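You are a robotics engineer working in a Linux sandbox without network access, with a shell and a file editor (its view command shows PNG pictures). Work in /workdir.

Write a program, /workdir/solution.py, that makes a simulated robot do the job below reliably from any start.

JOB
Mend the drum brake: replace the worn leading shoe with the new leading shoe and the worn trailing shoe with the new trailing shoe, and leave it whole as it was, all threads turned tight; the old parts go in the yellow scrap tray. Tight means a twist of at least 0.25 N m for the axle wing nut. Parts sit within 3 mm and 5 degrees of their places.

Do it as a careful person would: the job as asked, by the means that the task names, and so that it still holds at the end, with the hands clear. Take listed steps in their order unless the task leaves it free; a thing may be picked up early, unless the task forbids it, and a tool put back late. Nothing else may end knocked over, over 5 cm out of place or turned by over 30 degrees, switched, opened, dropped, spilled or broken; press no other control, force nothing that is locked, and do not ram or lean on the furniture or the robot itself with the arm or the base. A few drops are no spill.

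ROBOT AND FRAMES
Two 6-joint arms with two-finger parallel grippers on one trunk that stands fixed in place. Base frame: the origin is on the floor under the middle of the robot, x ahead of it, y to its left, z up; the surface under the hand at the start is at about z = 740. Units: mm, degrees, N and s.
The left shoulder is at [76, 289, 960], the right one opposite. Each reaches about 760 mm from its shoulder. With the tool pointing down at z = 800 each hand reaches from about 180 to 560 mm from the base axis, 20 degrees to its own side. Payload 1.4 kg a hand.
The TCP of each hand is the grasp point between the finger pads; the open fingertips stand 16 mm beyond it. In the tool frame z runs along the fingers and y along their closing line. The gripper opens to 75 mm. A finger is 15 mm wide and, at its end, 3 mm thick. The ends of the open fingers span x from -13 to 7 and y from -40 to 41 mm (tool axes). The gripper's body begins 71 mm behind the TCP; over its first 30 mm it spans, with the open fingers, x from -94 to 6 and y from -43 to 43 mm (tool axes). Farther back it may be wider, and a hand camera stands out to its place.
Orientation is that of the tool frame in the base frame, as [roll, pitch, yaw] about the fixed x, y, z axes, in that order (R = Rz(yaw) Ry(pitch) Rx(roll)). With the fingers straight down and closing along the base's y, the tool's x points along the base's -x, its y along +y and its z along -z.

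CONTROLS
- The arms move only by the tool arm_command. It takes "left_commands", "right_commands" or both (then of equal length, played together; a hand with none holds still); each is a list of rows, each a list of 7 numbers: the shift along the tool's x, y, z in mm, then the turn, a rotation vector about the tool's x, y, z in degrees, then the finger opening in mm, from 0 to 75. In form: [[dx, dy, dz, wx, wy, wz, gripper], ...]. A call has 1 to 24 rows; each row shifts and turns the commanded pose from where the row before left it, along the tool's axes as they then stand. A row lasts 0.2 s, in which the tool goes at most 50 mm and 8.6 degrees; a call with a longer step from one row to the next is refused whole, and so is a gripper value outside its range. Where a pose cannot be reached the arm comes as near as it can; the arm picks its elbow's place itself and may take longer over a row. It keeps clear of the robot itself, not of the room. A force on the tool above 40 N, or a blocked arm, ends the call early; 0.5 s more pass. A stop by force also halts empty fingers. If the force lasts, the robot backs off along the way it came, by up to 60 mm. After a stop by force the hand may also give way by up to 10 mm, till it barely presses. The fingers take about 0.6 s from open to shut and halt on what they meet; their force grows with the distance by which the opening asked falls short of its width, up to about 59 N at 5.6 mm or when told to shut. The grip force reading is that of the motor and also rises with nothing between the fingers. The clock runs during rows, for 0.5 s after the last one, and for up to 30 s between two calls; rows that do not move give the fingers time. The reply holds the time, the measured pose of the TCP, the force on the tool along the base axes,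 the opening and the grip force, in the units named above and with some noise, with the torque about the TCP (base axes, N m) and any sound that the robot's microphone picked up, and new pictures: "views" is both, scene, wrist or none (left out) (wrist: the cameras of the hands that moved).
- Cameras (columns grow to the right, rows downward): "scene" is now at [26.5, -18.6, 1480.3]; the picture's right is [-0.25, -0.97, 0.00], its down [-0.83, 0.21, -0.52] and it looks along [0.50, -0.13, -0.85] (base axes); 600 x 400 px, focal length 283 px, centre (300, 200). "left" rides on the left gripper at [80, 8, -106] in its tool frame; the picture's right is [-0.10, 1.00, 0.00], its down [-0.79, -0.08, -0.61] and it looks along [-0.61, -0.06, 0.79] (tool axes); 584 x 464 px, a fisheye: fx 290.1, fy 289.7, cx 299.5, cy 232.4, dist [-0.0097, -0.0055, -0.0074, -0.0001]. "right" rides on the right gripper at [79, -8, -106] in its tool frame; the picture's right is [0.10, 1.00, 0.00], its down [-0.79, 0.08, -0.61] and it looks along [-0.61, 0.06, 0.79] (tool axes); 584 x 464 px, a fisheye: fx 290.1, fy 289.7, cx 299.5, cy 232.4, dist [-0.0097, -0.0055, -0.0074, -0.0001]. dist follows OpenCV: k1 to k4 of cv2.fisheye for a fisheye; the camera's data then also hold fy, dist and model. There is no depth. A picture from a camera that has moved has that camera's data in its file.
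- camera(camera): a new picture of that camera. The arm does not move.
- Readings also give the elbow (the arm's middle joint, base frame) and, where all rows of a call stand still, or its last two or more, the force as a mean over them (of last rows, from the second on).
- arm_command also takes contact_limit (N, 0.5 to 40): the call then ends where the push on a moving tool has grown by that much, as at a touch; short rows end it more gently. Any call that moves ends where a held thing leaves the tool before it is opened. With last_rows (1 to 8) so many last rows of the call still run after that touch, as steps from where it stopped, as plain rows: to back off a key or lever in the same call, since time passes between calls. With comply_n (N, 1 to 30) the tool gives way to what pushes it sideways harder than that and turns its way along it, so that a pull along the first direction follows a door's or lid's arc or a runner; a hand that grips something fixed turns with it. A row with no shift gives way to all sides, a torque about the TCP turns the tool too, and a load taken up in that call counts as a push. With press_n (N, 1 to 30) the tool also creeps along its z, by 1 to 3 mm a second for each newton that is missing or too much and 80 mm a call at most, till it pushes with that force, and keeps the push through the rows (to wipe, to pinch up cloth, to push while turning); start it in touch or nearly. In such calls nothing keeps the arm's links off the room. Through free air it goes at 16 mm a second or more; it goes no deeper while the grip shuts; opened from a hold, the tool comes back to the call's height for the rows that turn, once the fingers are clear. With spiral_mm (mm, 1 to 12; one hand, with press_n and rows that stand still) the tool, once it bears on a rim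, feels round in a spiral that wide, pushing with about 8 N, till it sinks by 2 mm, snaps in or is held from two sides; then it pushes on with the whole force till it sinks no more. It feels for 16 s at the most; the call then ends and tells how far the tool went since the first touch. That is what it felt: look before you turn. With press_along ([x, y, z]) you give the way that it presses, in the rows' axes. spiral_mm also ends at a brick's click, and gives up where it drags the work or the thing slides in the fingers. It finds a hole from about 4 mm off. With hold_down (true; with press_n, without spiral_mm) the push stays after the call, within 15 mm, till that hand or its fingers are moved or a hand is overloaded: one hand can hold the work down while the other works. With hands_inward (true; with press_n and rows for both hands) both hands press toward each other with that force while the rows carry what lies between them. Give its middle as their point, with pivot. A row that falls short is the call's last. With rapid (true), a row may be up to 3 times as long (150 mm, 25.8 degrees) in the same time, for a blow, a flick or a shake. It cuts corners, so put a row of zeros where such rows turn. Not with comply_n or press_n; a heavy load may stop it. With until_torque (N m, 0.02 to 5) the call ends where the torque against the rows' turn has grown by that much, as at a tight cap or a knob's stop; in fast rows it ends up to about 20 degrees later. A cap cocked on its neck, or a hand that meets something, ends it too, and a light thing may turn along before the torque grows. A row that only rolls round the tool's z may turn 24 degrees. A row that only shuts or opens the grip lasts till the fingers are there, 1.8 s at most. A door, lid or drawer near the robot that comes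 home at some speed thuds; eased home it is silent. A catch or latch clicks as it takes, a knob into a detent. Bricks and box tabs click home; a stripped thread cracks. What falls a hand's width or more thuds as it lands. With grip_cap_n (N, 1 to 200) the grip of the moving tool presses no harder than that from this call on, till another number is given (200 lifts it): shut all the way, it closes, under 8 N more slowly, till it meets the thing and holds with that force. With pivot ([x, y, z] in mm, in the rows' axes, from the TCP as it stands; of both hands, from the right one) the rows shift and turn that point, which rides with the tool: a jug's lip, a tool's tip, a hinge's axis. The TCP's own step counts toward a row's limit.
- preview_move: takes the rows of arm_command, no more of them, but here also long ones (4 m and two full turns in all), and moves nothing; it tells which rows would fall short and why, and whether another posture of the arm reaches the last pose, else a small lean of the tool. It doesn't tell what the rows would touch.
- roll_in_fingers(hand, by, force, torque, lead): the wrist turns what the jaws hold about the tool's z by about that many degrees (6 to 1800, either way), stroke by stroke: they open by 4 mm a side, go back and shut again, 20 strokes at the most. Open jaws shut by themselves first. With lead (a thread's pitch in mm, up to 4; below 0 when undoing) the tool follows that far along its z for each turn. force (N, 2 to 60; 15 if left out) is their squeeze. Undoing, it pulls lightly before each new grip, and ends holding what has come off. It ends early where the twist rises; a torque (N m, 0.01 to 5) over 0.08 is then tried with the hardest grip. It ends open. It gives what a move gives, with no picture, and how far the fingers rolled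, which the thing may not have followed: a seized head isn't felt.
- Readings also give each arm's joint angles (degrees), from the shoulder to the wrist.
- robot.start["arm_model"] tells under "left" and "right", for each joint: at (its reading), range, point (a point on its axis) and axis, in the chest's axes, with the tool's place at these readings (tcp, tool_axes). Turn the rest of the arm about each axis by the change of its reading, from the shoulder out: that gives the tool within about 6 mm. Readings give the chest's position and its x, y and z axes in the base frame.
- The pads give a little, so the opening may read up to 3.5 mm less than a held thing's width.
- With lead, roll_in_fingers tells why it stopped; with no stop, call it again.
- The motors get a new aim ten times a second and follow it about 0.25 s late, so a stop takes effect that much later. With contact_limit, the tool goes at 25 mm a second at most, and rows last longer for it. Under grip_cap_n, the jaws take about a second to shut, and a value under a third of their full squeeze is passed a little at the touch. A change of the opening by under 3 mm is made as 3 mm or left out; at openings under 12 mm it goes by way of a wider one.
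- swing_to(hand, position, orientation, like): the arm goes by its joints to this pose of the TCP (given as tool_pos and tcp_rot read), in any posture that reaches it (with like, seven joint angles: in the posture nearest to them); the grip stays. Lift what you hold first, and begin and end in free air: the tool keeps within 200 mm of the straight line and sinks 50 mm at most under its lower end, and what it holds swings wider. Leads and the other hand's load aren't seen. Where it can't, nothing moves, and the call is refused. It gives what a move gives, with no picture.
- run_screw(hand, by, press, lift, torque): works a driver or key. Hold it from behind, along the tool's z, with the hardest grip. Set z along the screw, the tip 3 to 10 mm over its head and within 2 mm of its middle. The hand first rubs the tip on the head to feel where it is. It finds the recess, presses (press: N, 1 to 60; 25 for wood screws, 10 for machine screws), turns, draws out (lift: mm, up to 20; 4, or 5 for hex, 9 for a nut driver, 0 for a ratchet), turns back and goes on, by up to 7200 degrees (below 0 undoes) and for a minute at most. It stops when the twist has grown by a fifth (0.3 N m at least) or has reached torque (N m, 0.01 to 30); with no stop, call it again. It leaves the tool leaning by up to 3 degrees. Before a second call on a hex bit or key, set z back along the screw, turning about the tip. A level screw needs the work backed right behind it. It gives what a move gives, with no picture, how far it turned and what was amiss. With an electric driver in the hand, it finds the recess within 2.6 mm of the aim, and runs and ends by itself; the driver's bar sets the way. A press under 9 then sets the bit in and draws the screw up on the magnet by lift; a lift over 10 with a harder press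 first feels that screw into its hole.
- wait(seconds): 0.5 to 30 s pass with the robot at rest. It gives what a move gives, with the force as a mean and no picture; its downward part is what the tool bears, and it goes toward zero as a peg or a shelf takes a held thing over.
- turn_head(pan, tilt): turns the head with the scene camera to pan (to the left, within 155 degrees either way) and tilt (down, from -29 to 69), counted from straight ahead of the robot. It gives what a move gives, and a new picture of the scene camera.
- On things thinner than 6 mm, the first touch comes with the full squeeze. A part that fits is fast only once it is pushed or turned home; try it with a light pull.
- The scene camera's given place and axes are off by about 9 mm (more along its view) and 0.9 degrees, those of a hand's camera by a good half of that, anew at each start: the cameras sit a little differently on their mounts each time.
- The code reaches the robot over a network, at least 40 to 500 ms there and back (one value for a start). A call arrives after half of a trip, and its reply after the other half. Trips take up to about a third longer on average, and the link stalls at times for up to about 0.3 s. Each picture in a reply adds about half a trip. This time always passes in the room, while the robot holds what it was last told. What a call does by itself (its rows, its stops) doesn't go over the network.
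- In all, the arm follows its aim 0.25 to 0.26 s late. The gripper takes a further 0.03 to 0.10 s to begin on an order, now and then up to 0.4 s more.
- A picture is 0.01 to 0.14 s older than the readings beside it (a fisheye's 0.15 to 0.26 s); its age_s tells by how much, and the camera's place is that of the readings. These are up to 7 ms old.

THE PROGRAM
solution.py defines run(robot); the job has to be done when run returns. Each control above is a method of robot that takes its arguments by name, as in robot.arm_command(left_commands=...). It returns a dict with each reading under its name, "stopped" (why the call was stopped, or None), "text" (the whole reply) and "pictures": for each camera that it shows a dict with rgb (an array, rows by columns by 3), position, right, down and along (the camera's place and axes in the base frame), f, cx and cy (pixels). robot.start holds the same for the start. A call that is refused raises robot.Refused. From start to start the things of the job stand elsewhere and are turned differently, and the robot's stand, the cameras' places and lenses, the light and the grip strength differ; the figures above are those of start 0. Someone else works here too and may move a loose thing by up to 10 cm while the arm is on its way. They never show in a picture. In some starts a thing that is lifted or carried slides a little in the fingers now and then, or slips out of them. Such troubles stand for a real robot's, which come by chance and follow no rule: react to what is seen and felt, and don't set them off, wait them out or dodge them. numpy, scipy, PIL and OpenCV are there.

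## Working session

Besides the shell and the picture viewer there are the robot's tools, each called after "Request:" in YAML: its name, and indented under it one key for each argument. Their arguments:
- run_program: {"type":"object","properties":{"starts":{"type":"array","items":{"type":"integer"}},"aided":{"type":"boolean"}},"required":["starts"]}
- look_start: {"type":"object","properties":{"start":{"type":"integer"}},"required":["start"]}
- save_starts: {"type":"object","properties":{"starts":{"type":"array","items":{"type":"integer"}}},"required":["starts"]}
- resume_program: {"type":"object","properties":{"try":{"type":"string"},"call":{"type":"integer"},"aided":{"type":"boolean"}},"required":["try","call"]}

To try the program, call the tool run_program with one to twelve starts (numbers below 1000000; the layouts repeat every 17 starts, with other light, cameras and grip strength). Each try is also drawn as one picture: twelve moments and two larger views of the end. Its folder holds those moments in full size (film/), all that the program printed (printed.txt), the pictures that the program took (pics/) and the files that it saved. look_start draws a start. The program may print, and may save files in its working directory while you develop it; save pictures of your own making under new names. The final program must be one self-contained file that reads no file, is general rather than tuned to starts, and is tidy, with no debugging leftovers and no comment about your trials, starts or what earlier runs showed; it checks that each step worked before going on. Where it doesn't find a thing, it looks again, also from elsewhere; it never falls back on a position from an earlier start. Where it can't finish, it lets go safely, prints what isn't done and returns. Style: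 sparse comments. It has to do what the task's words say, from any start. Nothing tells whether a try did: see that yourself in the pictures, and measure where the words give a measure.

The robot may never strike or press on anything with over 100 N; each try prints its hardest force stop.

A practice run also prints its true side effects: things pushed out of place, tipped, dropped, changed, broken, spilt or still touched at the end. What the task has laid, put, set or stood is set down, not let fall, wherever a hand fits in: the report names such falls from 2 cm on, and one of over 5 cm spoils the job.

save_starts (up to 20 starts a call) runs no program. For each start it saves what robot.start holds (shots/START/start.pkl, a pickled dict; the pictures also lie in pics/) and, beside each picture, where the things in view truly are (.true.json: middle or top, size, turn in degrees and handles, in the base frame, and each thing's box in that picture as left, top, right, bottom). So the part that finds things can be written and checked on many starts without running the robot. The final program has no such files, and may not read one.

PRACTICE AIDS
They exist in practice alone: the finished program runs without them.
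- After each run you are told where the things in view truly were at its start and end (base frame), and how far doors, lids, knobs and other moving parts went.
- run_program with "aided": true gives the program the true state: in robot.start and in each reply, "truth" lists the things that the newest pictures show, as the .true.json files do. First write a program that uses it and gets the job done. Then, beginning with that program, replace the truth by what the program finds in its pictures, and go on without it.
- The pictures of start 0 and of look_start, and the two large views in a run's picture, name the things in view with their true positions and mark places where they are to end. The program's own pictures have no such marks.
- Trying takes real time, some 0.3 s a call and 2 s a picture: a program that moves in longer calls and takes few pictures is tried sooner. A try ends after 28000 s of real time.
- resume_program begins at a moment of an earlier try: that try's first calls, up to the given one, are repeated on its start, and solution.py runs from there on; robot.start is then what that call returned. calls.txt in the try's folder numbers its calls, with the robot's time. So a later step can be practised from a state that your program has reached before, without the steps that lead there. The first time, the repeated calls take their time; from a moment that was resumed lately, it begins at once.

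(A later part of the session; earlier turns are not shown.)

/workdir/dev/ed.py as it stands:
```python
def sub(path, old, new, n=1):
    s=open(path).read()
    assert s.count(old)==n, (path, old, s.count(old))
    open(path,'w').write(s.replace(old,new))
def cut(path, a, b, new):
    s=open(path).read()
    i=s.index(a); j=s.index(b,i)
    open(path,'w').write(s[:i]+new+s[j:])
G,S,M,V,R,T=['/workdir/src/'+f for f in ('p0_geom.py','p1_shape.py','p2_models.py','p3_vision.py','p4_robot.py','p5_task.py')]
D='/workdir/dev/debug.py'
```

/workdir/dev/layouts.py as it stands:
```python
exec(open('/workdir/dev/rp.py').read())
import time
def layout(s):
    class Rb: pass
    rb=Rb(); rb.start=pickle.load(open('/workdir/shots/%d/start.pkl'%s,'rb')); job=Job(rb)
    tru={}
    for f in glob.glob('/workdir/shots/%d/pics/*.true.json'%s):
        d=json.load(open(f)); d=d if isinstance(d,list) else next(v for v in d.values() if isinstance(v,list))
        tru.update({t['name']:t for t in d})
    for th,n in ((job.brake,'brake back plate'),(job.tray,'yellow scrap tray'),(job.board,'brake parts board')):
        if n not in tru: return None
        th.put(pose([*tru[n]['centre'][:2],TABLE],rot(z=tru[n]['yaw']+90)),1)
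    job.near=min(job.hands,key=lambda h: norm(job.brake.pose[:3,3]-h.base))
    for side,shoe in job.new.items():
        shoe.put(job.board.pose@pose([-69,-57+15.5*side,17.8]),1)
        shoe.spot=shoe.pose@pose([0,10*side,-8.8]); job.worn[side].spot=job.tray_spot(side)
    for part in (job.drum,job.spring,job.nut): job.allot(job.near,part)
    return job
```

```bash
cd /workdir; ls; ls src dev; wc -l src/* dev/src_031/*; cat /tmp/e.py | head -150
```

```text
dev
pics
runs
shots
solution.py
src
start0
dev:
all.py
build.sh
debug.py
ed.py
f1.py
f2.py
fit0.py
geo.py
id3.py
ident.py
ident2.py
keep
kin.py
last.txt
layouts.py
lg.py
lib0.py
m_drum.py
m_drum2.py
m_fing.py
m_fing2.py
m_in.py
m_new.py
m_nut.py
m_nut2.py
mont.py
reach.py
resume.txt
rp.py
sharp.py
src_022
src_027
src_030
src_031
src_old
sum.sh
t1.py
t2.py
t3.py
t4.py
v1.py
x1.py
x10.py
x11.py
x12.py
x13.py
x2.py
x3.py
x4.py
x5.py
x6.py
x7.py
x8.py
x9.py

src:
p0_geom.py
p1_shape.py
p2_models.py
p3_vision.py
p4_robot.py
p5_task.py
   178 src/p0_geom.py
   157 src/p1_shape.py
   112 src/p2_models.py
   189 src/p3_vision.py
   254 src/p4_robot.py
   630 src/p5_task.py
   169 dev/src_031/p0_geom.py
   145 dev/src_031/p1_shape.py
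   112 dev/src_031/p2_models.py
   189 dev/src_031/p3_vision.py
   254 dev/src_031/p4_robot.py
   630 dev/src_031/p5_task.py
  3019 total
exec(open('/workdir/dev/ed.py').read())
# ---- geometry
sub(G,"from itertools import permutations, product","from itertools import islice, product")
sub(G,'''def heading(T):''','''def pinches(frame, width, leans):
    """Grasps from either side round the y axis of a frame, each with its width."""
    return [(frame @ tool([0, 0, 0], yaw, lean) @ pose([0.7, 0, -9]), width) for lean in leans for yaw in (0, 180)]


def heading(T):''')
sub(G,'''def norm(v):
    return np.linalg.norm(v, axis=-1)
''','''def norm(v):
    return np.linalg.norm(v, axis=-1)


def unit(v):
    return v / (norm(v) + 1e-9)
''')
# ---- shapes
sub(S,'''    def __init__(self, *parts):
        self.edges''','''    two_faced = False  # whether it looks from below as it does from above

    def __init__(self, *parts):
        self.edges''')
sub(S,'''    def seen_from(self, eye):
''','''    def seen_from(self, eye):
        if self.two_faced and eye[2] < 0:
            P, T, kind = self.seen_from(eye * [1, 1, -1])
            return P * [1, 1, -1], T * [-1, -1, 1], kind
''')
sub(S,'''    def bottom(self, T):
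        return apply(T, np.vstack(self.edges + self.tubes)[:, :3])[:, 2].min()
''','''    @cached_property
    def points(self):
        return np.vstack(self.edges + self.tubes)[:, :3]

    def middle(self, T):
        return apply(T, (self.points.min(0) + self.points.max(0)) / 2)

    def bottom(self, T):
        return apply(T, self.points)[:, 2].min()
''')
sub(G,"from functools import partial","from functools import cached_property, lru_cache, partial")
sub(S,"def hand_points(width):","@lru_cache\ndef hand_points(width):")
sub(S,"(-99, -60, -25, 10), (-48, -16, 16, 48), (-66, -105, -150, -195)","(-101, -60, -25, 12), (-50, -16, 16, 50), (-64, -105, -150, -195)")
sub(M,'''    return shape.moved(np.diag([1, side, 1, 1]))''','''    shape = shape.moved(np.diag([1, side, 1, 1]))
    shape.two_faced = True
    return shape''')
sub(M,'''    shape.arc((0, 0), 27, 56.4, LIGHT, SKIP)
''','''    shape.arc((0, 0), 27, 56.4, LIGHT, SKIP)
    shape.arc((0, 0), 57, 0, SKIP, step=10)
''')
cut(M,"def box_shape","\n\n\n" if False else "    return shape\n",'''def box_shape(x, y, height):
    shape, corners = Shape(), rectangle(-x, x, -y, y)
    shape.outline(corners, height, SKIP, WARM, cut=12, step=5)
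    shape.outline(corners, 1, WARM, SKIP, cut=12, step=5)
    return shape


def tray_shape():
    shape = box_shape(77.5, 97.5, 35)
    shape.prism(rectangle(-66, 66, -86, 86), -9, 4)
    for s in (1, -1):
        shape.prism(s * rectangle(65.5, 77.5, -97.5, 97.5), 0, 35)
        shape.prism(s * rectangle(-77.5, 77.5, 85.5, 97.5), 0, 35)
    return shape


def board_shape():
    shape = box_shape(150, 150, 9)
    shape.prism(rectangle(-150, 150, -150, 150), 0, 9)
    shape.prism(rectangle(-82, -42, 48, 106), 0, 19)
    shape.cylinder((66, -76), 4, 0, 19)
''')
# ---- vision
cut(V,"def search(","\n\n" if False else "    return next((camera @ fit.pose",'''def propped_fit(pic, shape, fit, others):
    """A better fit, if there is one, for a thing that leans on something."""
    best, spread = fit, np.diag([400, 400, 400, 225, 225, 225])
    for _ in range(2 * (fit.support < 0.85)):
        middle = shape.middle(best.pose)
        tries = [shifted(turned(best.pose, rot(*a), middle), middle * d)
                 for a in product((-12, 0, 12), repeat=3) for d in (-0.08, -0.04, 0, 0.04)]
        best = max(best, best_fit(pic, shape, best.pose, spread, others, 8, tries), key=lambda f: f.support)
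    return best if best.support > fit.support + 0.07 else fit


def search(pic, camera, thing, areas, turns, rests, others=(), loose=False):
    """Where a thing may lie, the likeliest first; each area is a point on a level surface and a reach from it."""
    eye, origin, shape = inv(camera), camera[:3, 3], thing.shape
    spread = np.diag([100, 100, 100, 25, 25, 64])

    def lying(p, yaw=0):
        return eye @ pose(p, rot(z=yaw))

    def polish(M, rest):
        tries = [N @ rest for N in variants(M, range(-15, 16, 3), (0.97, 1, 1.03))]
        return best_fit(pic, shape, M @ rest, spread, others, 8, tries)

    def distinct(fits):
        fits = sorted((fit for fit in fits if fit.share > (0.8 if loose else 0.5)), key=lambda fit: -fit.support)
        rays = [unit(shape.middle(fit.pose)) for fit in fits]
        return [fit for i, fit in enumerate(fits) if all(norm(rays[i] - ray) > 0.07 for ray in rays[:i])][:5]

    fits = []
    for (centre, reach), rest in product(areas, rests):
        step = 55 * norm(origin - centre) / pic.f[0]
        axis = np.linspace(-reach, reach, 2 * int(np.ceil(2 * reach / step)) + 1)[1::2]
        places = [p for p in centre + list(product(axis, axis, [0])) if pic.shows(pic.project(apply(eye, p)))]
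        full = len(shape.seen_from(inv(lying(centre) @ rest)[:3, 3])[0])
        hints = []
        for M in scan(pic, shape, [lying(p, a) @ rest for p in places for a in turns], 40, others, 60, 0.4 * full):
            T = camera @ M @ inv(rest)
            p = origin + (T[:3, 3] - origin) * (centre[2] - origin[2]) / (T[2, 3] - origin[2])
            if len(hints) < 8 and all(norm(p - q) > 15 or abs(wrap(yaw_of(T) - a)) > 25 for q, a in hints):
                hints.append((p, yaw_of(T)))
                fits.append(polish(lying(*hints[-1]), rest))
    fits = distinct(fits)
    if thing.twin is not None:
        fits += [polish(fit.pose @ thing.twin, np.eye(4)) for fit in fits]
    if loose:
        fits = [propped_fit(pic, shape, fit, others) for fit in fits if fit.support > 0.3]
    note('fits', [(round(f.support, 2), shape.middle(camera @ f.pose).round(), round(tilt_of(camera @ f.pose))) for f in distinct(fits)])
''')
s=open(V).read(); i=s.index("    return next((camera @ fit.pose"); open(V,'w').write(s[:i]+"    return [camera @ fit.pose for fit in distinct(fits) if fit.support > SURE]\n\n\n")
# ---- robot
sub(R,'''    twin = None  # a shape that it may be mistaken for
''','''    twin = None  # a pose in which it looks nearly the same
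''')
sub(R,'''    holds = ()  # point, closing line and width of the pinches that can move it
''','''    holds = ()  # the pinches that can move it
''')
sub(R,'''    period = 360  #''','''    right = 1  # how many of them will do
    period = 360  #''')
sub(R,"self.origin = self.host = self.spot = None","self.origin = self.host = self.spot = None\n        self.stray = False")
sub(R,'''    @property
    def seated(self):''','''    @property
    def middle(self):
        return self.shape.middle(self.pose)

    @property
    def seated(self):''')
sub(R,'''    def snap(self):
        self.note(self.robot.wait(seconds=0.5))''','''    def snap(self, pause=0.5):
        self.note(self.robot.wait(seconds=pause))''')
sub(R,'''        if fit.support > SURE:
            self.belief.update(predict, J, fit)
''','''        if fit.support < 0.75:
            freer = best_fit(pic, thing.shape, prior, spread + np.diag([36, 36, 36, 0, 0, 0]), self.blockers(*hiding), radius + 8, tries)
            if freer.support > max(fit.support + 0.06, SURE):
                self.belief.loosen(self.index[6:9], [6, 6, 6])
```

```bash
cd /workdir; cat dev/src_031/p0_geom.py dev/src_031/p1_shape.py dev/src_031/p2_models.py; cat dev/ed.py dev/build.sh
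```

```text
"""Change the shoes of a drum brake with two soft arms, guided by models fitted in the hand cameras."""
from contextlib import suppress
from functools import partial
from itertools import permutations, product

import cv2
import numpy as np
from scipy.spatial import ConvexHull
from scipy.spatial.transform import Rotation

TABLE = 740.0
DOWN = np.diag([-1.0, 1.0, -1.0])


class Trouble(Exception):
    """The job cannot go on."""


class Mishap(Exception):
    """A step went wrong and may be tried again."""


class Blocked(Mishap):
    """Something is in the way."""


# ---------------------------------------------------------------- geometry

def rot(x=0.0, y=0.0, z=0.0):
    return Rotation.from_rotvec([x, y, z], degrees=True).as_matrix()


def rotvec(R):
    return Rotation.from_matrix(R).as_rotvec(degrees=True)


def pose(p=(0, 0, 0), R=None):
    T = np.eye(4)
    T[:3, 3] = p
    if R is not None:
        T[:3, :3] = R
    return T


def inv(T):
    return pose(-T[:3, :3].T @ T[:3, 3], T[:3, :3].T)


def apply(T, P):
    return np.asarray(P, float) @ T[:3, :3].T + T[:3, 3]


def shifted(T, d):
    return pose(T[:3, 3] + d, T[:3, :3])


def raised(T, dz):
    return shifted(T, [0, 0, dz])


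def nudged(T, x):
    """T moved by a shift and a rotation vector, both in its own axes."""
    return T @ pose(x[:3], rot(*x[3:]))


def between(A, B):
    D = inv(A) @ B
    return np.r_[D[:3, 3], rotvec(D[:3, :3])]


def blend(A, B, t):
    return pose(A[:3, 3] + t * (B[:3, 3] - A[:3, 3]), A[:3, :3] @ rot(*t * rotvec(A[:3, :3].T @ B[:3, :3])))


def stages(A, B, step, turn):
    way = between(A, B)
    n = int(max(1, np.ceil(norm(way[:3]) / step), np.ceil(norm(way[3:]) / turn)))
    return [blend(A, B, i / n) for i in range(1, n + 1)]


def turned(T, R, point):
    return pose(point + R @ (T[:3, 3] - point), R @ T[:3, :3])


def norm(v):
    return np.linalg.norm(v, axis=-1)


def wrap(a, period=360):
    return (a + period / 2) % period - period / 2


def polar(r, a):
    a = np.radians(a)
    return np.stack([r * np.cos(a), r * np.sin(a)], -1)


def bearing(v):
    return np.degrees(np.arctan2(v[1], v[0]))


def yaw_of(T):
    return np.degrees(np.arctan2(T[1, 0] - T[0, 1], T[0, 0] + T[1, 1]))


def tilt_of(T):
    return np.degrees(np.arccos(np.clip(T[2, 2], -1, 1)))


def tool(p, yaw, lean=0.0):
    """Fingers down, then leant away from the camera, which looks along the yaw."""
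    return pose(p, rot(z=yaw) @ rot(y=-lean) @ DOWN)


def pinch(point, yaw, lean, back):
    """The tool with the low corner of its fingertips level with a point, and some way behind it."""
    return tool(np.subtract(point, [*polar(back, yaw), 0]), yaw, lean) @ pose([-6.1, 0, -16])


def heading(T):
    return wrap(bearing(T[:3, 1]) - 90)


# ---------------------------------------------------------------- arm kinematics

SHOULDER, UPPER, FORE, LINK = 20.0, 264.0, 252.3, 74.1
WRIST, LENS = np.array([44.0, 0.0, 166.3]), np.array([80.0, 0.0, -106.0])
GUARDED = np.array([[0, 0, 0], LENS, [-44, 0, -100], -WRIST])
DECK = np.array([[226, 850], [194, 875], [245, 905], [225, 905]])  # x or z that each must pass to clear the robot
STIFFNESS = np.array([75.0, 75, 75, 14, 14, 14])  # N m per radian
DRAG = np.array([0.2, 0.42, 0.27, 0.3, 0.3, 0.22])  # degrees by which friction holds each joint back


def arm_pose(base, q):
    """q: bearing, bends of the shoulder, elbow and wrist, swing and roll."""
    slopes = np.cumsum(q[1:4])
    out, up = np.array([UPPER, FORE, LINK]) @ polar(1, slopes)[:, ::-1]
    R = rot(z=q[0]) @ rot(y=slopes[2]) @ rot(x=q[4]) @ rot(z=-q[5])
    return pose(base + [*polar(SHOULDER + out, q[0]), up] + R @ WRIST, R)


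def arm_angles(base, T):
    w = T[:3, 3] - T[:3, :3] @ WRIST - base
    az = bearing(w)
    R = rot(z=-az) @ T[:3, :3]
    link = bearing([R[2, 2], R[0, 2]]) % 360
    swing = -np.degrees(np.arcsin(np.clip(R[1, 2], -1, 1)))
    roll = -bearing((rot(x=-swing) @ rot(y=-link) @ R)[:, 0])
    v = np.array([w[2], norm(w[:2]) - SHOULDER]) - polar(LINK, link)
    span = norm(v)
    bend = [np.degrees(np.arccos(np.clip((a * a + span * span - b * b) / (2 * a * span), -1, 1)))
            for a, b in ((UPPER, FORE), (FORE, UPPER))]
    return np.array([az, bearing(v) - bend[0], sum(bend), link - bearing(v) - bend[1], swing, roll]), span


def arm_slack(base, T):
    """How far a pose is from the arm's limits, in millimetres or degrees."""
    q, span = arm_angles(base, T)
    return min(UPPER + FORE - span, span - 150, 88 - abs(q[3] - 13.8), 80 - abs(q[4]), 118 - abs(q[5]),
               *(apply(T, GUARDED)[:, ::2] - DECK).max(1))


def arm_yield(base, q, force, point):
    """By how many degrees the joints must aim ahead to exert a force at a point of the tool."""
    at = apply(arm_pose(base, q), point)
    work = np.array([(apply(arm_pose(base, q + 0.01 * e), point) - at) @ force for e in np.eye(6)])
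    return np.degrees(work / 1000 / np.radians(0.01) / STIFFNESS)


# ---------------------------------------------------------------- shapes

SKIP, ANY, LIGHT, DARK, BLUE, WARM, RED, DOT = range(8)


def along(P, step, *tags):
    P = np.asarray(P, float)
    s = np.r_[0, np.cumsum(norm(np.diff(P, axis=0)))]
    n = max(2, int(s[-1] / step))
    at = (np.arange(n) + 0.5) * s[-1] / n
    i = np.searchsorted(s, at) - 1
    T = (P[i + 1] - P[i]) / (s[i + 1] - s[i])[:, None]
    return np.c_[P[i] + T * (at - s[i])[:, None], T, np.tile(tags, (n, 1))]


class Shape:
    """Edges to look for and convex solids that may hide them.

    Outlines run anticlockwise; the kind of an edge tells how its inside differs from its outside.
    """

    def __init__(self, *parts):
        self.edges, self.tubes, self.solids = [], [], []
        for part in parts:
            self.edges += part.edges
            self.tubes += part.tubes
            self.solids += part.solids

    def moved(self, T):
        """A copy that is shifted, and turned about z or mirrored."""
        copy, R = Shape(), T[:3, :3]
        copy.edges, copy.tubes = ([np.c_[apply(T, E[:, :3]), E[:, 3:6] @ R.T * np.linalg.det(R), E[:, 6:]] for E in part]
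                                  for part in (self.edges, self.tubes))
        for planes, circle in self.solids:
            normals = planes[:, :3] @ R.T
            copy.solids.append((np.c_[normals, planes[:, 3] + normals @ T[:3, 3]],
                                None if circle is None else np.r_[apply(T, [*circle[:2], 0])[:2], circle[2]]))
        return copy

    def curve(self, P, front, back=None, step=2.5):
        self.edges.append(along(P, step, front, front if back is None else back))

    def tube(self, P, r, kind, step=2.0):
        self.tubes.append(along(P, step, r, kind))

    def line(self, a, b, front, back=None, cut=1.0, step=2.5):
        a, b = np.asarray(a, float), np.asarray(b, float)
        d = (b - a) / norm(b - a) * cut
        self.curve([a + d, b - d], front, back, step)

    def arc(self, c, r, z, front, back=None, span=(0, 360), step=2.5):
        self.curve(np.c_[c + polar(r, np.linspace(*span, 121)), np.full(121, z)], front, back, step)

    def outline(self, corners, z, front, back=None, cut=1.0, step=2.5):
        for a, b in zip(corners, np.roll(corners, -1, 0)):
            self.line([*a, z], [*b, z], front, back, cut, step)

    def dots(self, P):
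        for t in ([1, 0, 0], [0, 1, 0]):
            self.edges.append(np.c_[P, np.tile([*t, DOT, DOT], (len(P), 1))])

    def cylinder(self, c, r, z0, z1, side=SKIP):
        self.solids.append((np.array([[0, 0, 1, z1], [0, 0, -1, -z0]], float), np.r_[c, r]))
        if side:
            self.tube([[*c, z0 + 1], [*c, z1 - 1]], r, side)

    def block(self, P):
        planes = np.unique(np.round(ConvexHull(P).equations, 4), axis=0)
        self.solids.append((planes * [1, 1, 1, -1], None))

    def prism(self, corners, z0, z1):
        self.block([[*c, z] for c in corners for z in (z0, z1)])

    def band(self, r0, r1, span, z0, z1, pieces):
        cuts = np.linspace(*span, pieces + 1)
        for a, b in zip(cuts, cuts[1:]):
            inner = r0 / np.cos(np.radians(b - a) / 2)
            self.prism([polar(inner, a), polar(inner, b), *polar(r1, np.linspace(a, b, 3))], z0, z1)

    def seen_from(self, eye):
        E = np.vstack([np.zeros((0, 8))] + self.edges)
        facing = (np.cross(E[:, 3:6], [0, 0, 1]) * (eye - E[:, :3])).sum(1) > 0
        out = [np.c_[E[:, :6], np.where(facing, E[:, 6], E[:, 7])]]
        for tube in self.tubes:
            P, T, r = tube[:, :3], tube[:, 3:6], tube[:, 6:7]
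            aside = np.cross(T, eye - P)
            sine = np.minimum(r / norm(aside)[:, None], 1)
            aside /= norm(aside)[:, None]
            for s in (1, -1):
                rim = P + r * (s * aside * np.sqrt(1 - sine ** 2) + np.cross(aside, T) * sine)
                out.append(np.c_[rim, s * T, tube[:, 7]])
        E = np.vstack(out)
        E = E[(E[:, 6] != SKIP) & ~self.hides(E[:, :3], eye, -0.4)]
        return E[:, :3], E[:, 3:6], E[:, 6].astype(int)

    def hides(self, P, eye, grow):
        d = eye - P
        hidden = np.zeros(len(P), bool)
        for planes, circle in self.solids:
            rate = d @ planes[:, :3].T + 1e-9
            t = (planes[:, 3] + grow - P @ planes[:, :3].T) / rate
            lo, hi = np.where(rate < 0, t, 0).max(1), np.where(rate > 0, t, 1).min(1)
            if circle is not None:
                o = P[:, :2] - circle[:2]
                a, b = (d[:, :2] ** 2).sum(1) + 1e-9, (o * d[:, :2]).sum(1)
                root = np.sqrt(np.maximum(b * b - a * ((o * o).sum(1) - (circle[2] + grow) ** 2), 0))
                lo, hi = np.maximum(lo, (-b - root) / a), np.minimum(hi, (-b + root) / a)
            hidden |= hi > np.maximum(lo, 0)
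        return hidden

    def distance(self, P):
        """Roughly how near the points come to the solids; below zero inside."""
        least = np.inf
        for planes, circle in self.solids:
            gap = (P @ planes[:, :3].T - planes[:, 3]).max(1)
            if circle is not None:
                gap = np.maximum(gap, norm(P[:, :2] - circle[:2]) - circle[2])
            least = min(least, gap.min())
        return least

    def bottom(self, T):
        return apply(T, np.vstack(self.edges + self.tubes)[:, :3])[:, 2].min()


def rectangle(x0, x1, y0, y1):
    return np.array([[x0, y0], [x1, y0], [x1, y1], [x0, y1]], float)


def finger_shape(width):
    shape = Shape()
    for s in (1, -1):
        def at(x, y, z):
            return [x, s * (width / 2 + y), z]
        chain = [at(-47.4, 0, -44.4), at(-7.5, 0, 15.4), at(6.1, 0, 16), at(6.1, 2.65, 16),
                 at(6, 7.5, -10.8), at(6.5, 21.1, -44.4)]
        for a, b in zip(chain, chain[1:]):
            length = norm(np.subtract(a, b))
            shape.line(*((b, a) if s > 0 else (a, b)), DARK, cut=max(0.8, 0.12 * length), step=min(2, length / 9))
        shape.block(chain[1:5] + [at(-7.5, 2.65, 15.4), at(6, 0, -10.8), at(-25, 0, -10.8), at(-25, 6, -10.8)])
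        shape.block([at(6, 0, -10.8), at(6, 7.5, -10.8), at(-25, 0, -10.8), at(-25, 6, -10.8)]
                    + [at(x, y, -71) for x in (7, -66) for y in (0, 33)])
    shape.prism(rectangle(-94, 7, -60, 60), -130, -62)
    return shape


def hand_points(width):
    """Points on the fingers, and a little outside the gripper's body and its camera."""
    rungs = ((16, -7.5, 2.7), (2, -17, 5), (-11, -26, 8), (-28, -38, 16), (-44, -49, 23))
    fingers = [[x, s * (width / 2 + y), z] for z, far, thick in rungs for x, y, s in product((far, 6), (0, thick), (1, -1))]
    body = list(product((-99, -60, -25, 10), (-48, -16, 16, 48), (-66, -105, -150, -195)))
    return np.vstack([fingers, body, LENS + list(product((-20, 20), (-28, 0, 28), (-20, 20)))])


# The brake's frame lies on the table under the axle, with the label toward -x.
DRUM_Z, SHOE_Z, SPRING_Z, NUT_Z, AXLE_TOP = 37.0, 45.0, 49.6, 97.0, 116.0
PITCH, THREAD = 1.5, 9.0
EYE, HOLE = np.array([36.0, 9.45]), np.array([-15.3, 30.8])
LOOP = np.array([[21.3, 0], [19.8, 8], [15.9, 14.8], [7, 20.5], [0, 21.8], [-8, 24.5], HOLE])


def base_shape():
    shape = Shape()
    shape.outline(rectangle(-75, 75, -80, 80), 12.2, SKIP, BLUE, cut=9, step=4)
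    shape.outline(rectangle(-75, 75, -80, 80), 3, BLUE, SKIP, cut=9, step=4)
    shape.outline(rectangle(-72.9, -59, -42.7, 42.7), 12.4, WARM)
    shape.prism(rectangle(-75, 75, -80, 80), 3, 12.2)
    shape.arc((0, 0), 60.1, 30.8, WARM, SKIP, step=4)
    shape.cylinder((0, 0), 60, 31, 35)
    shape.cylinder((0, 0), 5, 95, AXLE_TOP)
    return shape


def plate_shape():
    shape = base_shape()
    shape.arc((0, 0), 60.1, 35.8, ANY, LIGHT, step=4)
    shape.cylinder((0, 0), 5, 50, 95, ANY)
    return shape


def shoe_shape(side, new):
    """A shoe about the axle, eye toward +x, on the left for side 1."""
    shape, dark = Shape(), ANY if new else DARK
    shape.arc((0, 0), 43.9, 8.8, ANY, span=(22, 161))
    shape.arc((0, 0), 43.9, 2.4, SKIP, ANY, span=(32, 158))
    shape.arc((0, 0), 26.7, 2.4, ANY, span=(32, 152))
    shape.arc((0, 0), 26.7, -2.4, SKIP, ANY, span=(32, 152))
    shape.arc((0, 0), 48, 8.8, BLUE if new else ANY, span=(34, 148))
    for span in ((21, 33), (149, 163)):
        shape.arc((0, 0), 48, 8.8, ANY, dark, span=span)
        shape.arc((0, 0), 48, -8.8, dark, SKIP, span=span)
    shape.arc((0, 0), 51.8, 7.9, ANY, span=(35, 147))
    shape.arc((0, 0), 51.8, -7.9, dark, SKIP, span=(35, 147))
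    for r, a in ((51.8, 34), (51.8, 148), (48, 20), (48, 164), (48, 148)):
        shape.line([*polar(r, a), -8], [*polar(r, a), 8], ANY)
    shape.arc(EYE, 8.5, 8.6, ANY, step=2)
    shape.arc(EYE, 4.05, 8.6, ANY, step=1.5)
    shape.cylinder(EYE, 8.5, -8.6, 8.6, ANY)
    shape.arc(HOLE, 2.05, 2.4, DARK, step=1.2)
    pad = rectangle(-42.9, -29, 4.2, 11.8)
    shape.outline(pad, 8.7, ANY, step=2)
    shape.prism(pad, -8.7, 8.7)
    for corner in pad[:2]:
        shape.line([*corner, -8.7], [*corner, 8.7], ANY)
    shape.band(43.9, 48, (20, 164), -8.8, 8.8, 10)
    shape.band(47, 51.8, (34, 148), -7.9, 7.9, 8)
    shape.band(26.7, 45, (20, 164), -2.4, 2.4, 6)
    return shape.moved(np.diag([1, side, 1, 1]))


def spring_shape():
    shape = Shape()
    loop = np.vstack([LOOP[:0:-1] * [1, -1], LOOP])
    shape.tube(np.c_[loop, np.zeros(len(loop))], 1.7, RED)
    for end in loop[[0, -1]]:
        shape.tube([[*end, -8.5], [*end, -1]], 1.6, RED, 1)
    return shape


def drum_shape():
    shape = Shape()
    shape.arc((0, 0), 64, 24.2, SKIP, LIGHT)
    shape.arc((0, 0), 27, 56.4, LIGHT, SKIP)
    shape.cylinder((0, 0), 57, 0, 23)
    shape.cylinder((0, 0), 64, 21, 23.8)
    shape.cylinder((0, 0), 19, 28, 50, ANY)
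    shape.cylinder((0, 0), 27, 50.5, 56.4)
    for r, z in ((60.7, 23.8), (23.4, 56.5)):
        shape.dots(np.c_[polar(r, np.arange(10, 360, 20)), np.full(18, z)])
    return shape


def nut_shape():
    shape = Shape()
    shape.cylinder((0, 0), 9.6, 0, 13.8, ANY)
    shape.arc((0, 0), 9.6, 13.8, ANY, step=2)
    shape.arc((0, 0), 9.6, 0, SKIP)
    wing = np.array([[9.5, 3.3], [12.8, 4.3], [23.2, 14.1], [24, 21.6], [19.7, 24.3], [13.2, 21.1], [9.3, 15.6]])
    for s in (1, -1):
        shape.block([[s * r, y, z] for r, z in wing for y in (-2.2, 2.2)])
        for y in (-2.2, 2.2):
            for a, b in zip(wing, wing[1:]):
                shape.line([s * a[0], y, a[1]], [s * b[0], y, b[1]], ANY, cut=0.6, step=1.5)
        for r, z in wing[2:5]:
            shape.line([s * r, -2.2, z], [s * r, 2.2, z], ANY, cut=0.6, step=1.3)
    return shape


def box_shape(x, y, height, wall):
    shape, corners = Shape(), rectangle(-x, x, -y, y)
    shape.outline(corners, height, SKIP, WARM, cut=12, step=5)
    shape.outline(corners, 1, WARM, SKIP, cut=12, step=5)
    for s in (1, -1):
        shape.prism(s * rectangle(x - wall, x, -y, y), 0, height)
        shape.prism(s * rectangle(-x, x, y - wall, y), 0, height)
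    return shape


def sub(path, old, new, n=1):
    s=open(path).read()
    assert s.count(old)==n, (path, old, s.count(old))
    open(path,'w').write(s.replace(old,new))
def cut(path, a, b, new):
    s=open(path).read()
    i=s.index(a); j=s.index(b,i)
    open(path,'w').write(s[:i]+new+s[j:])
G,S,M,V,R,T=['/workdir/src/'+f for f in ('p0_geom.py','p1_shape.py','p2_models.py','p3_vision.py','p4_robot.py','p5_task.py')]
D='/workdir/dev/debug.py'
#!/bin/bash
# build.sh [experiment file]
cd /workdir; cat src/p[0-9]*.py > solution.py
if [ -n "$1" ]; then cat dev/debug.py "$1" >> solution.py; fi
python3 -c "import ast;ast.parse(open('/workdir/solution.py').read())"
```

```bash
cd /workdir; sed -n 150,700p /tmp/e.py
```

```text
                self.belief.loosen(self.index[6:9], [6, 6, 6])
                fit = freer
        note(fit)
        if fit.support > SURE:
            self.belief.update(predict, J, fit)
''')
# ---- job
cut(T,"        def shoe(side, new):","        self.worn, self.new =",'''        def shoe(side, new):
            name = '%s %s shoe' % ('new' if new else 'worn', 'trailing' if side > 0 else 'leading')
            rests = [pose([0, -26 * side, 8.8], rot(y=a)) for a in (0, 180)]
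            rests += [pose([0, 0, z], rot(x=a * side)) for z, a in ((-1, 90), (51.8, -90))]
            holds = []
            for rim in (pose([*polar(47.9, a * side), 0], rot(z=(a - 90) * side)) for a in (90, 55, 125)):
                for face in (0, 180):
                    holds += pinches(rim @ pose(R=rot(y=face)) @ pose([0, 0, 10]), 7.3, range(-50, 51, 5))
                holds += pinches(rim @ pose(R=rot(x=90)), 17.3, range(0, 360, 10))
            return thing(name, shoe_shape(side, new), 48, SHOE_Z, play=(1.3, 1.5, 2.5, 1.3), weight=0.8, topple=72,
                         rests=rests, right=1 if new else 4, holds=holds, twin=pose(R=rot(z=4 * side) @ rot(y=180)))

        around = range(0, 360, 5)
        self.brake = thing('brake', None, 105)
        self.tray = thing('tray', tray_shape(), 125, period=180)
        self.board = thing('board', board_shape(), 210, period=90)
        self.nut = thing('nut', nut_shape(), 28, NUT_Z + THREAD, play=(2.5, 4, 9, 180), weight=0.4, slide=4,
                         rests=[pose(), *[pose([10, 0, 9.6], rot(y=-90) @ rot(z=90 + a)) for a in (-16, 16)],
                                pose([10, 0, 15.8], rot(y=-125) @ rot(z=90))],
                         holds=pinches(pose([0, 0, 18], rot(z=90)), 46.5, around))
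        self.nut.seat = pose([0, 0, NUT_Z])
        self.drum = thing('drum', drum_shape(), 64, DRUM_Z, play=(2, 1.8, 2.5, 180), weight=4.7, period=20,
                          holds=[hold for a in (0, 60, 120) for hold in pinches(pose([0, 0, 52], rot(z=a)), 53.5, range(-30, 41, 10))])
        self.spring = thing('spring', spring_shape(), 38, SPRING_Z, play=(1.8, 1.8, 4.5, 4), squeeze=30, slide=3.5,
                            rests=[pose([0, 0, 6.6], rot(y=13)), pose([0, 0, 1.7], rot(x=180))], topple=70,
                            holds=pinches(pose([HOLE[0], 0, -4]), 63.8, around) + pinches(pose(), 45, around))
''')
cut(T,"    def recover(","    def let_go",'''    def recover(self, hand):
        """Free the hand unless it still holds its part, and look for a part that it has lost."""
        part, picture = hand.held, hand.snap(1.5)
        if part and hand.width > 2:
            return None if hand.inspect(picture) else self.park(hand)
        if part:
            part.put(hand.pose @ hand.in_hand, 30)
        hand.held, hand.load = None, 0.0
        hand.set_grip(hand.opening)
        if part and norm((part.pose - self.brake.pose)[:2, 3]) < 40:
            hand.travel(hand.viewpoint(apply(self.brake.pose, part.home[:3, 3]), 220))
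            self.settle(hand, part)
        elif part:
            self.find(hand, part)

''')
sub(T,"for _ in range(12):\n            try:","for _ in range(16):\n            try:")
cut(T,"        if seat is None:\n            part.put","    def survey",'''        part.seat = part.home if seat is None else seat
        if seat is None or not part.seated:
            part.put(part.pose, 30)
        self.dress()
        if not part.host:
            self.find(hand, part)

    def grounded(self, part, T):
        """A pose moved up or down onto what lies under it."""
        free = [dz for dz in range(-12, 13) if self.gap(part, apply(raised(T, dz), part.shape.points)) > -0.5]
        return raised(T, free[0]) if free and free[0] > -12 else T

    def seek(self, hand, thing, areas):
        """Take a picture; the poses at which it may show a thing, and not one of its likes."""
        fresh = thing.origin is None
        half, step = (60, 12) if thing is self.brake else (thing.period / 2, 20)
        turns = np.arange(step / 2 - half, half, step) + (yaw_of(thing.pose) if thing not in self.parts else 0)
        likes = [shoe.middle for shoe in self.shoes if thing in self.shoes and shoe is not thing and (shoe.host or shoe.origin is not None)]
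        hand.picture = hand.snap()
        found = search(hand.picture, hand.camera, thing, areas, turns, thing.rests[:1 if fresh else None], hand.blockers(),
                       thing in self.parts and not fresh)
        return [T for T in found if all(norm(thing.shape.middle(T) - other) > 24 for other in likes) and not (fresh and tilt_of(T) > 30)]

    def confirm(self, hand, thing, T):
        """Check a find, that of a part from close by, and learn from it."""
        if thing not in self.parts:
            thing.put(pose([*T[:2, 3], TABLE], rot(z=yaw_of(T))), 10)
            return hand.locate(thing, hand.picture)
        middle = thing.shape.middle(T)
        views = [hand.viewpoint(middle, 150 + 1.5 * thing.radius + more) for more in (0, 30, 60, 90)]
        for view in [view for view in views if self.fits(hand, thing, raised(view, -12))][:1]:
            hand.travel(view)
            hand.go(view, step=15)
            for T in self.seek(hand, thing, [(np.r_[middle[:2], thing.shape.bottom(self.grounded(thing, T))], 15)])[:1]:
                thing.put(self.grounded(thing, T), 10, 1.5, 4, 4)
                hand.belief.loosen(hand.index[6:9], [3, 3, 5])
                thing.stray = True
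                return hand.locate(thing, hand.picture)
        return False

    def find(self, hand, thing, around=None):
        """Search for a thing from one viewpoint after another."""
        thing = thing.host or thing
        last = thing.pose if around is None else around
        centre, axle = np.r_[thing.shape.middle(last)[:2], TABLE], self.brake.pose[:3, 3]
        hand.grip = hand.grip if hand.held else 75
        for shift in ((0, 0), (-80, 0), (0, 100), (0, -100), (80, 0), (-80, 150), (-80, -150)):
            point = centre + [*shift, 0]
            view = hand.viewpoint(point + [0, 0, 40 * (thing is self.brake)], 290)
            if hand.slack(view) < 0 or norm((point - hand.base)[:2]) < 230 or point[1] < min(centre[1], self.right.base[1]):
                continue
            hand.travel(view)
            levels = (45, 100) if around is None and thing in self.parts and norm(point - axle) < 140 else ()
            found = self.seek(hand, thing, [(point, 150)] + [(axle + [0, 0, z], 50) for z in levels])
            if any(self.confirm(hand, thing, T) for T in found[:2]):
                return
        thing.put(last, 30)
        if not (thing in self.worn.values() and self.in_tray(thing)):
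            raise Trouble('the %s was not found' % thing.name)
        self.doubts.append('the %s was left over the tray but is not seen in it' % thing.name)

''')
sub(T,'''                T = search(pic, pic.place, thing, [(np.array([480, 0, TABLE]), 480)], turns)
                if T is not None:
''','''                for T in search(pic, pic.place, thing, [(np.array([480, 0, TABLE]), 480)], turns, thing.rests)[:1]:
''')
sub(T,"shifted(self.board.pose, [-90, -30, 0]))","shifted(self.board.pose, [-90, -30 - 26 * side, 0]))")
sub(T,"            self.worn[side].spot = self.tray_spot(side)\n        for part","        for part")
sub(T,"@ pose([0, 14 * side, 0])","@ pose([0, 40 * side, 0])")
sub(T,"        self.blocked, self.doubts = [], []\n","        self.blocked, self.doubts = None, []\n")
sub(T,"""        gaps += [norm(places - spot[:2, 3]) - part.radius - 40 for spot in self.blocked]
""","""        if self.blocked is not None:
            gaps.append(norm(places - self.blocked[:2]) - 40)
""")
sub(T,"""            T = other.spot if other.host else other.pose
            for back in (0, 60, 120) if other is self.drum else (0,):
                if other is not part and T is not None:
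                    gaps.append(norm(places - way * back - T[:2, 3]) - other.radius - part.radius - 10)
""","""            if other is not part and (other.spot is not None or not other.host):
                at = other.spot[:2, 3] if other.host else other.middle[:2]
                for back in (0, 60, 120) if other is self.drum else (0,):
                    gaps.append(norm(places - way * back - at) - other.radius - part.radius - 10)
""")
sub(T,"hand.sign * np.arange(-130, 301, 10)","hand.sign * np.arange(-130, 301, 10)")
cut(T,"    def roomy_spot","    # ------------------------------------------------------------ handling","")
cut(T,"    def fits(","    def check_grasp",'''    def gap(self, part, P):
        """How near some points come to the table and to the things other than a part."""
        things = [self.brake, self.tray, self.board] + [other for other in self.parts if not other.host and other.origin is not None]
        return min(P[:, 2].min() - TABLE, *(thing.shape.distance(apply(inv(thing.pose), P)) for thing in things if thing is not part))

    def fits(self, hand, part, T, opening=None):
        """Whether the open hand can take a pose at a part without meeting anything else."""
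        P = apply(T, hand_points(opening or hand.grip))
        return P[:, 2].min() > TABLE - 3 and arm_slack(hand.base, T) > -9 and hand.slack(T) > 3 and self.gap(part, P) > -3

    def approach(self, hand, thing, goal, height):
        """Come down to some height over a goal that moves with a thing, watching that thing."""
        def descend(up):
            hand.go(*[hand.eased(T) for T in stages(hand.pose, raised(goal(), up), 20, 7.5)], within=2)

        if hand.slack(goal()) < 0:
            raise Trouble('the %s is out of reach' % thing.name)
        hand.travel(goal())
        if tilt_of(goal()) < 146 and thing in self.parts:
            descend(75)
        for count in range(4):
            if not self.look(hand, thing):
                self.find(hand, thing)
                raise Mishap('the %s was not where it had been' % thing.name)
            if count and norm(between(hand.pose, raised(goal(), height))[:3]) < 5:
                return
            descend(height)

    def pick(self, hand, part, grasp, opening, width, lift):
        if hand.held is part:
            return
        if not part.host and not self.fits(hand, part, part.pose @ grasp, opening):
            self.rearrange(hand, part)
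        self.take(hand, part, grasp, opening, width, lift)

    def take(self, hand, part, grasp, opening, width, lift):
        hand.grip = hand.opening = opening
        self.approach(hand, part, lambda: part.pose @ grasp, 22)
        goal = part.pose @ grasp
        hand.go(shifted(goal, 9 * unit([0, 0, 1] - goal[2, 1] * goal[:3, 1])), within=1, step=4)
        hand.go(goal, step=1.5)
        if abs(hand.set_grip(0, part.squeeze) - width) > 2.5:
            raise Mishap('the grip on the %s is wrong' % part.name)
        self.lift(hand, part, lift)

''')
cut(T,"    def release(","    def insert(",'''    def release(self, hand, opening, away=(0, 0, 25)):
        hand.held, hand.load = None, 0.0
        hand.go(hand.pose)
        hand.set_grip(opening)
        hand.go(hand.eased(shifted(hand.pose, away)), step=4)

    def lay(self, hand, place):
        """Set the held part down, and see how it lies."""
        part = hand.held
        tilt = min(tilt_of(place @ inv(rest)) for rest in part.rests)
        hand.go(*[hand.eased(T, 2) for T in stages(hand.pose, raised(place @ inv(hand.in_hand), 20), 20, 7.5)], within=3)
        hand.inspect(hand.snap())
        hand.go(raised(place @ inv(hand.in_hand), -4), step=2, leeway=26)
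        part.put(place, 4, 1, 2, 4)
        part.stray = False
        self.release(hand, hand.opening, *[-45 * hand.pose[:3, 2]] * int(tilt > 12))
        if tilt > 12 or not self.look(hand, part):
            self.find(hand, part)

    def placings(self, hand, part, grip, spot, T):
        """The turns about a spot at which a grip, a grasp with its opening, can hold a part in some attitude."""
        grasp, opening = grip
        if apply(spot @ T @ grasp, hand_points(opening))[:, 2].min() > spot[2, 3] - 3:
            for turn in sorted(range(-180, 180, 15), key=lambda a: abs(wrap(a, 180 if part is self.nut else 360))):
                place = spot @ pose(R=rot(z=turn)) @ T
                if self.fits(hand, part, place @ grasp, opening):
                    yield place

    def ways_down(self, hand, part, grips, spots, most):
        """Grips and places from which the part falls into a right rest, the most level first."""
        for spot, tilt, rest, grip in product(spots, range(0, most + 1, 4), part.rests[:part.right], grips):
            T = pose(R=rot(*tilt * unit(np.cross((rest @ grip[0])[:3, 2], [0, 0, -1])))) @ rest
            if tilt:
                T = shifted(T, [*-part.shape.middle(T)[:2], 22 * (tilt > 45) - part.shape.bottom(T)])
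            yield from ((grip, place) for place in self.placings(hand, part, grip, spot, T))

    def grips_on(self, part, place):
        """The pinches on a part that lies at a place, as deep as the surface under it lets them go."""
        grips = []
        for grasp, width in part.holds:
            T, opening = place @ grasp, min(width + 13, 75)
            up = max(0, part.shape.bottom(place) - 2 - apply(T, hand_points(opening))[:, 2].min())
            if up < 7 and abs(T[2, 1]) < 0.6:
                grips.append(((inv(place) @ raised(T, up), opening), width))
        return sorted(grips, key=lambda grip: (place @ grip[0][0])[2, 2])

    def plan(self, hand, part, grips, margin=0):
        """A grip and a place that leave the part lying right, or else so that a second move can."""
        self.allot(hand, part)
        spots = [part.spot, *islice(self.free_spots(hand, part), 0, 60, 8)]
        yield from self.ways_down(hand, part, grips, spots, part.topple - margin)
        stops = []
        for rest in part.rests[part.right:]:
            onward = [grip for grip, _ in self.grips_on(part, rest)
                      if next(self.ways_down(hand, part, [grip], spots, part.topple - 4), None)]
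            for spot, grip in product(spots, grips):
                for place in self.placings(hand, part, grip, spot, rest):
                    stops.append((grip, place))
                    if any(self.fits(hand, part, raised(place @ grasp, -1), opening + 4) for grasp, opening in onward):
                        yield grip, place
        yield from stops

    def park(self, hand):
        part = hand.held
        try:
            for (grasp, _), place in self.plan(hand, part, [(inv(hand.in_hand), hand.opening)]):
                note('place', round(tilt_of(place)), part.shape.middle(place), round(180 - tilt_of(place @ grasp)), round(heading(place @ grasp)))
                hand.travel(place @ grasp)
                return self.lay(hand, place)
            raise Blocked('the %s cannot be laid down' % part.name)
        except Blocked:
            self.blocked, part.spot = part.spot[:3, 3], None
            raise

    def rearrange(self, hand, part):
        """Take a stray part however it can be reached, and leave it nearer to lying right."""
        grips = [(grip, width) for grip, width in self.grips_on(part, part.pose) if self.fits(hand, part, part.pose @ grip[0], grip[1])]
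        for chosen, _ in self.plan(hand, part, [grip for grip, _ in grips], 4) if grips else ():
            note('stray', len(grips), round(tilt_of(part.pose)), round(180 - tilt_of(part.pose @ chosen[0])), round(heading(part.pose @ chosen[0])), chosen[1], 'to', round(tilt_of(_)))
            self.take(hand, part, *chosen, next(width for grip, width in grips if grip is chosen), 28)
            self.park(hand)
            raise Mishap('the %s did not lie right' % part.name)
        raise Trouble('the %s cannot be picked up' % part.name)

    def put_aside(self, hand, part):
        if hand.held:
            self.park(hand)
        if part.stray and self.room(hand, part, part.middle[None, :2]) < -15:
            self.rearrange(hand, part)

''')
sub(T,"""            self.unscrew(hand)
        if hand.held:
            self.park(hand)
""","""            self.unscrew(hand)
        self.put_aside(hand, self.nut)
""")
sub(T,"""            self.pick_drum(hand)
        if hand.held:
            self.park(hand)
""","""            self.pick_drum(hand)
        self.put_aside(hand, self.drum)
""")
sub(T,"""56, 45, 22)
        if hand.held:
            self.park(hand)
""","""56, 45, 22)
        self.put_aside(hand, self.spring)
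""")
sub(T,"""        if spring.host:
            self.remove_spring()
""","")
sub(T,"""        middle = np.vstack(shoe.shape.edges)[:, :3].mean(0)
        return not shoe.host and (abs(apply(inv(self.tray.pose) @ shoe.pose, middle)[:2]) < (50, 70)).all()
""","""        return not shoe.host and (abs(apply(inv(self.tray.pose), shoe.middle)[:2]) < (55, 75)).all()
""")
sub(T,"""        def place():
            shoe.spot = self.tray_spot(side)
            return shoe.spot @ shoe.rests[0]

        if hand.held or""","""        def place():
            return self.tray_spot(side) @ shoe.rests[0]

        shoe.spot = self.tray_spot(side)
        if hand.held or""")
# ---- debug
sub(D,'''def note(*args):
''','''def note(*args):
    if isinstance(args[0], Fit):
        return _last.update(fit=args[0])
''')
sub(D,"note('search', thing.name, T if T is not None else 'NONE', '%.0fs' % (time.time() - t))","note('search', thing.name, T[0] if T else 'NONE', '%.0fs' % (time.time() - t))")
sub(D,"'slide', 'squeeze', 'topple')","'slide', 'squeeze', 'topple', 'right') ")
sub(D,"if a not in skip} for o in obs]","if a not in skip or o is job and a == 'right'} for o in obs]")
cut(D,"    if hasattr(job, 'spots'):","def begin","""    if isinstance(job.blocked, list):
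        job.blocked = None
        for side in (-1, 1):
            job.new[side].spot = job.new[side].spot @ pose([0, 26 * side, 0])


""")
sub('/workdir/dev/layouts.py',"shoe.spot=shoe.pose@pose([0,10*side,-8.8])","shoe.spot=shoe.pose@pose([0,36*side,-8.8])")
```

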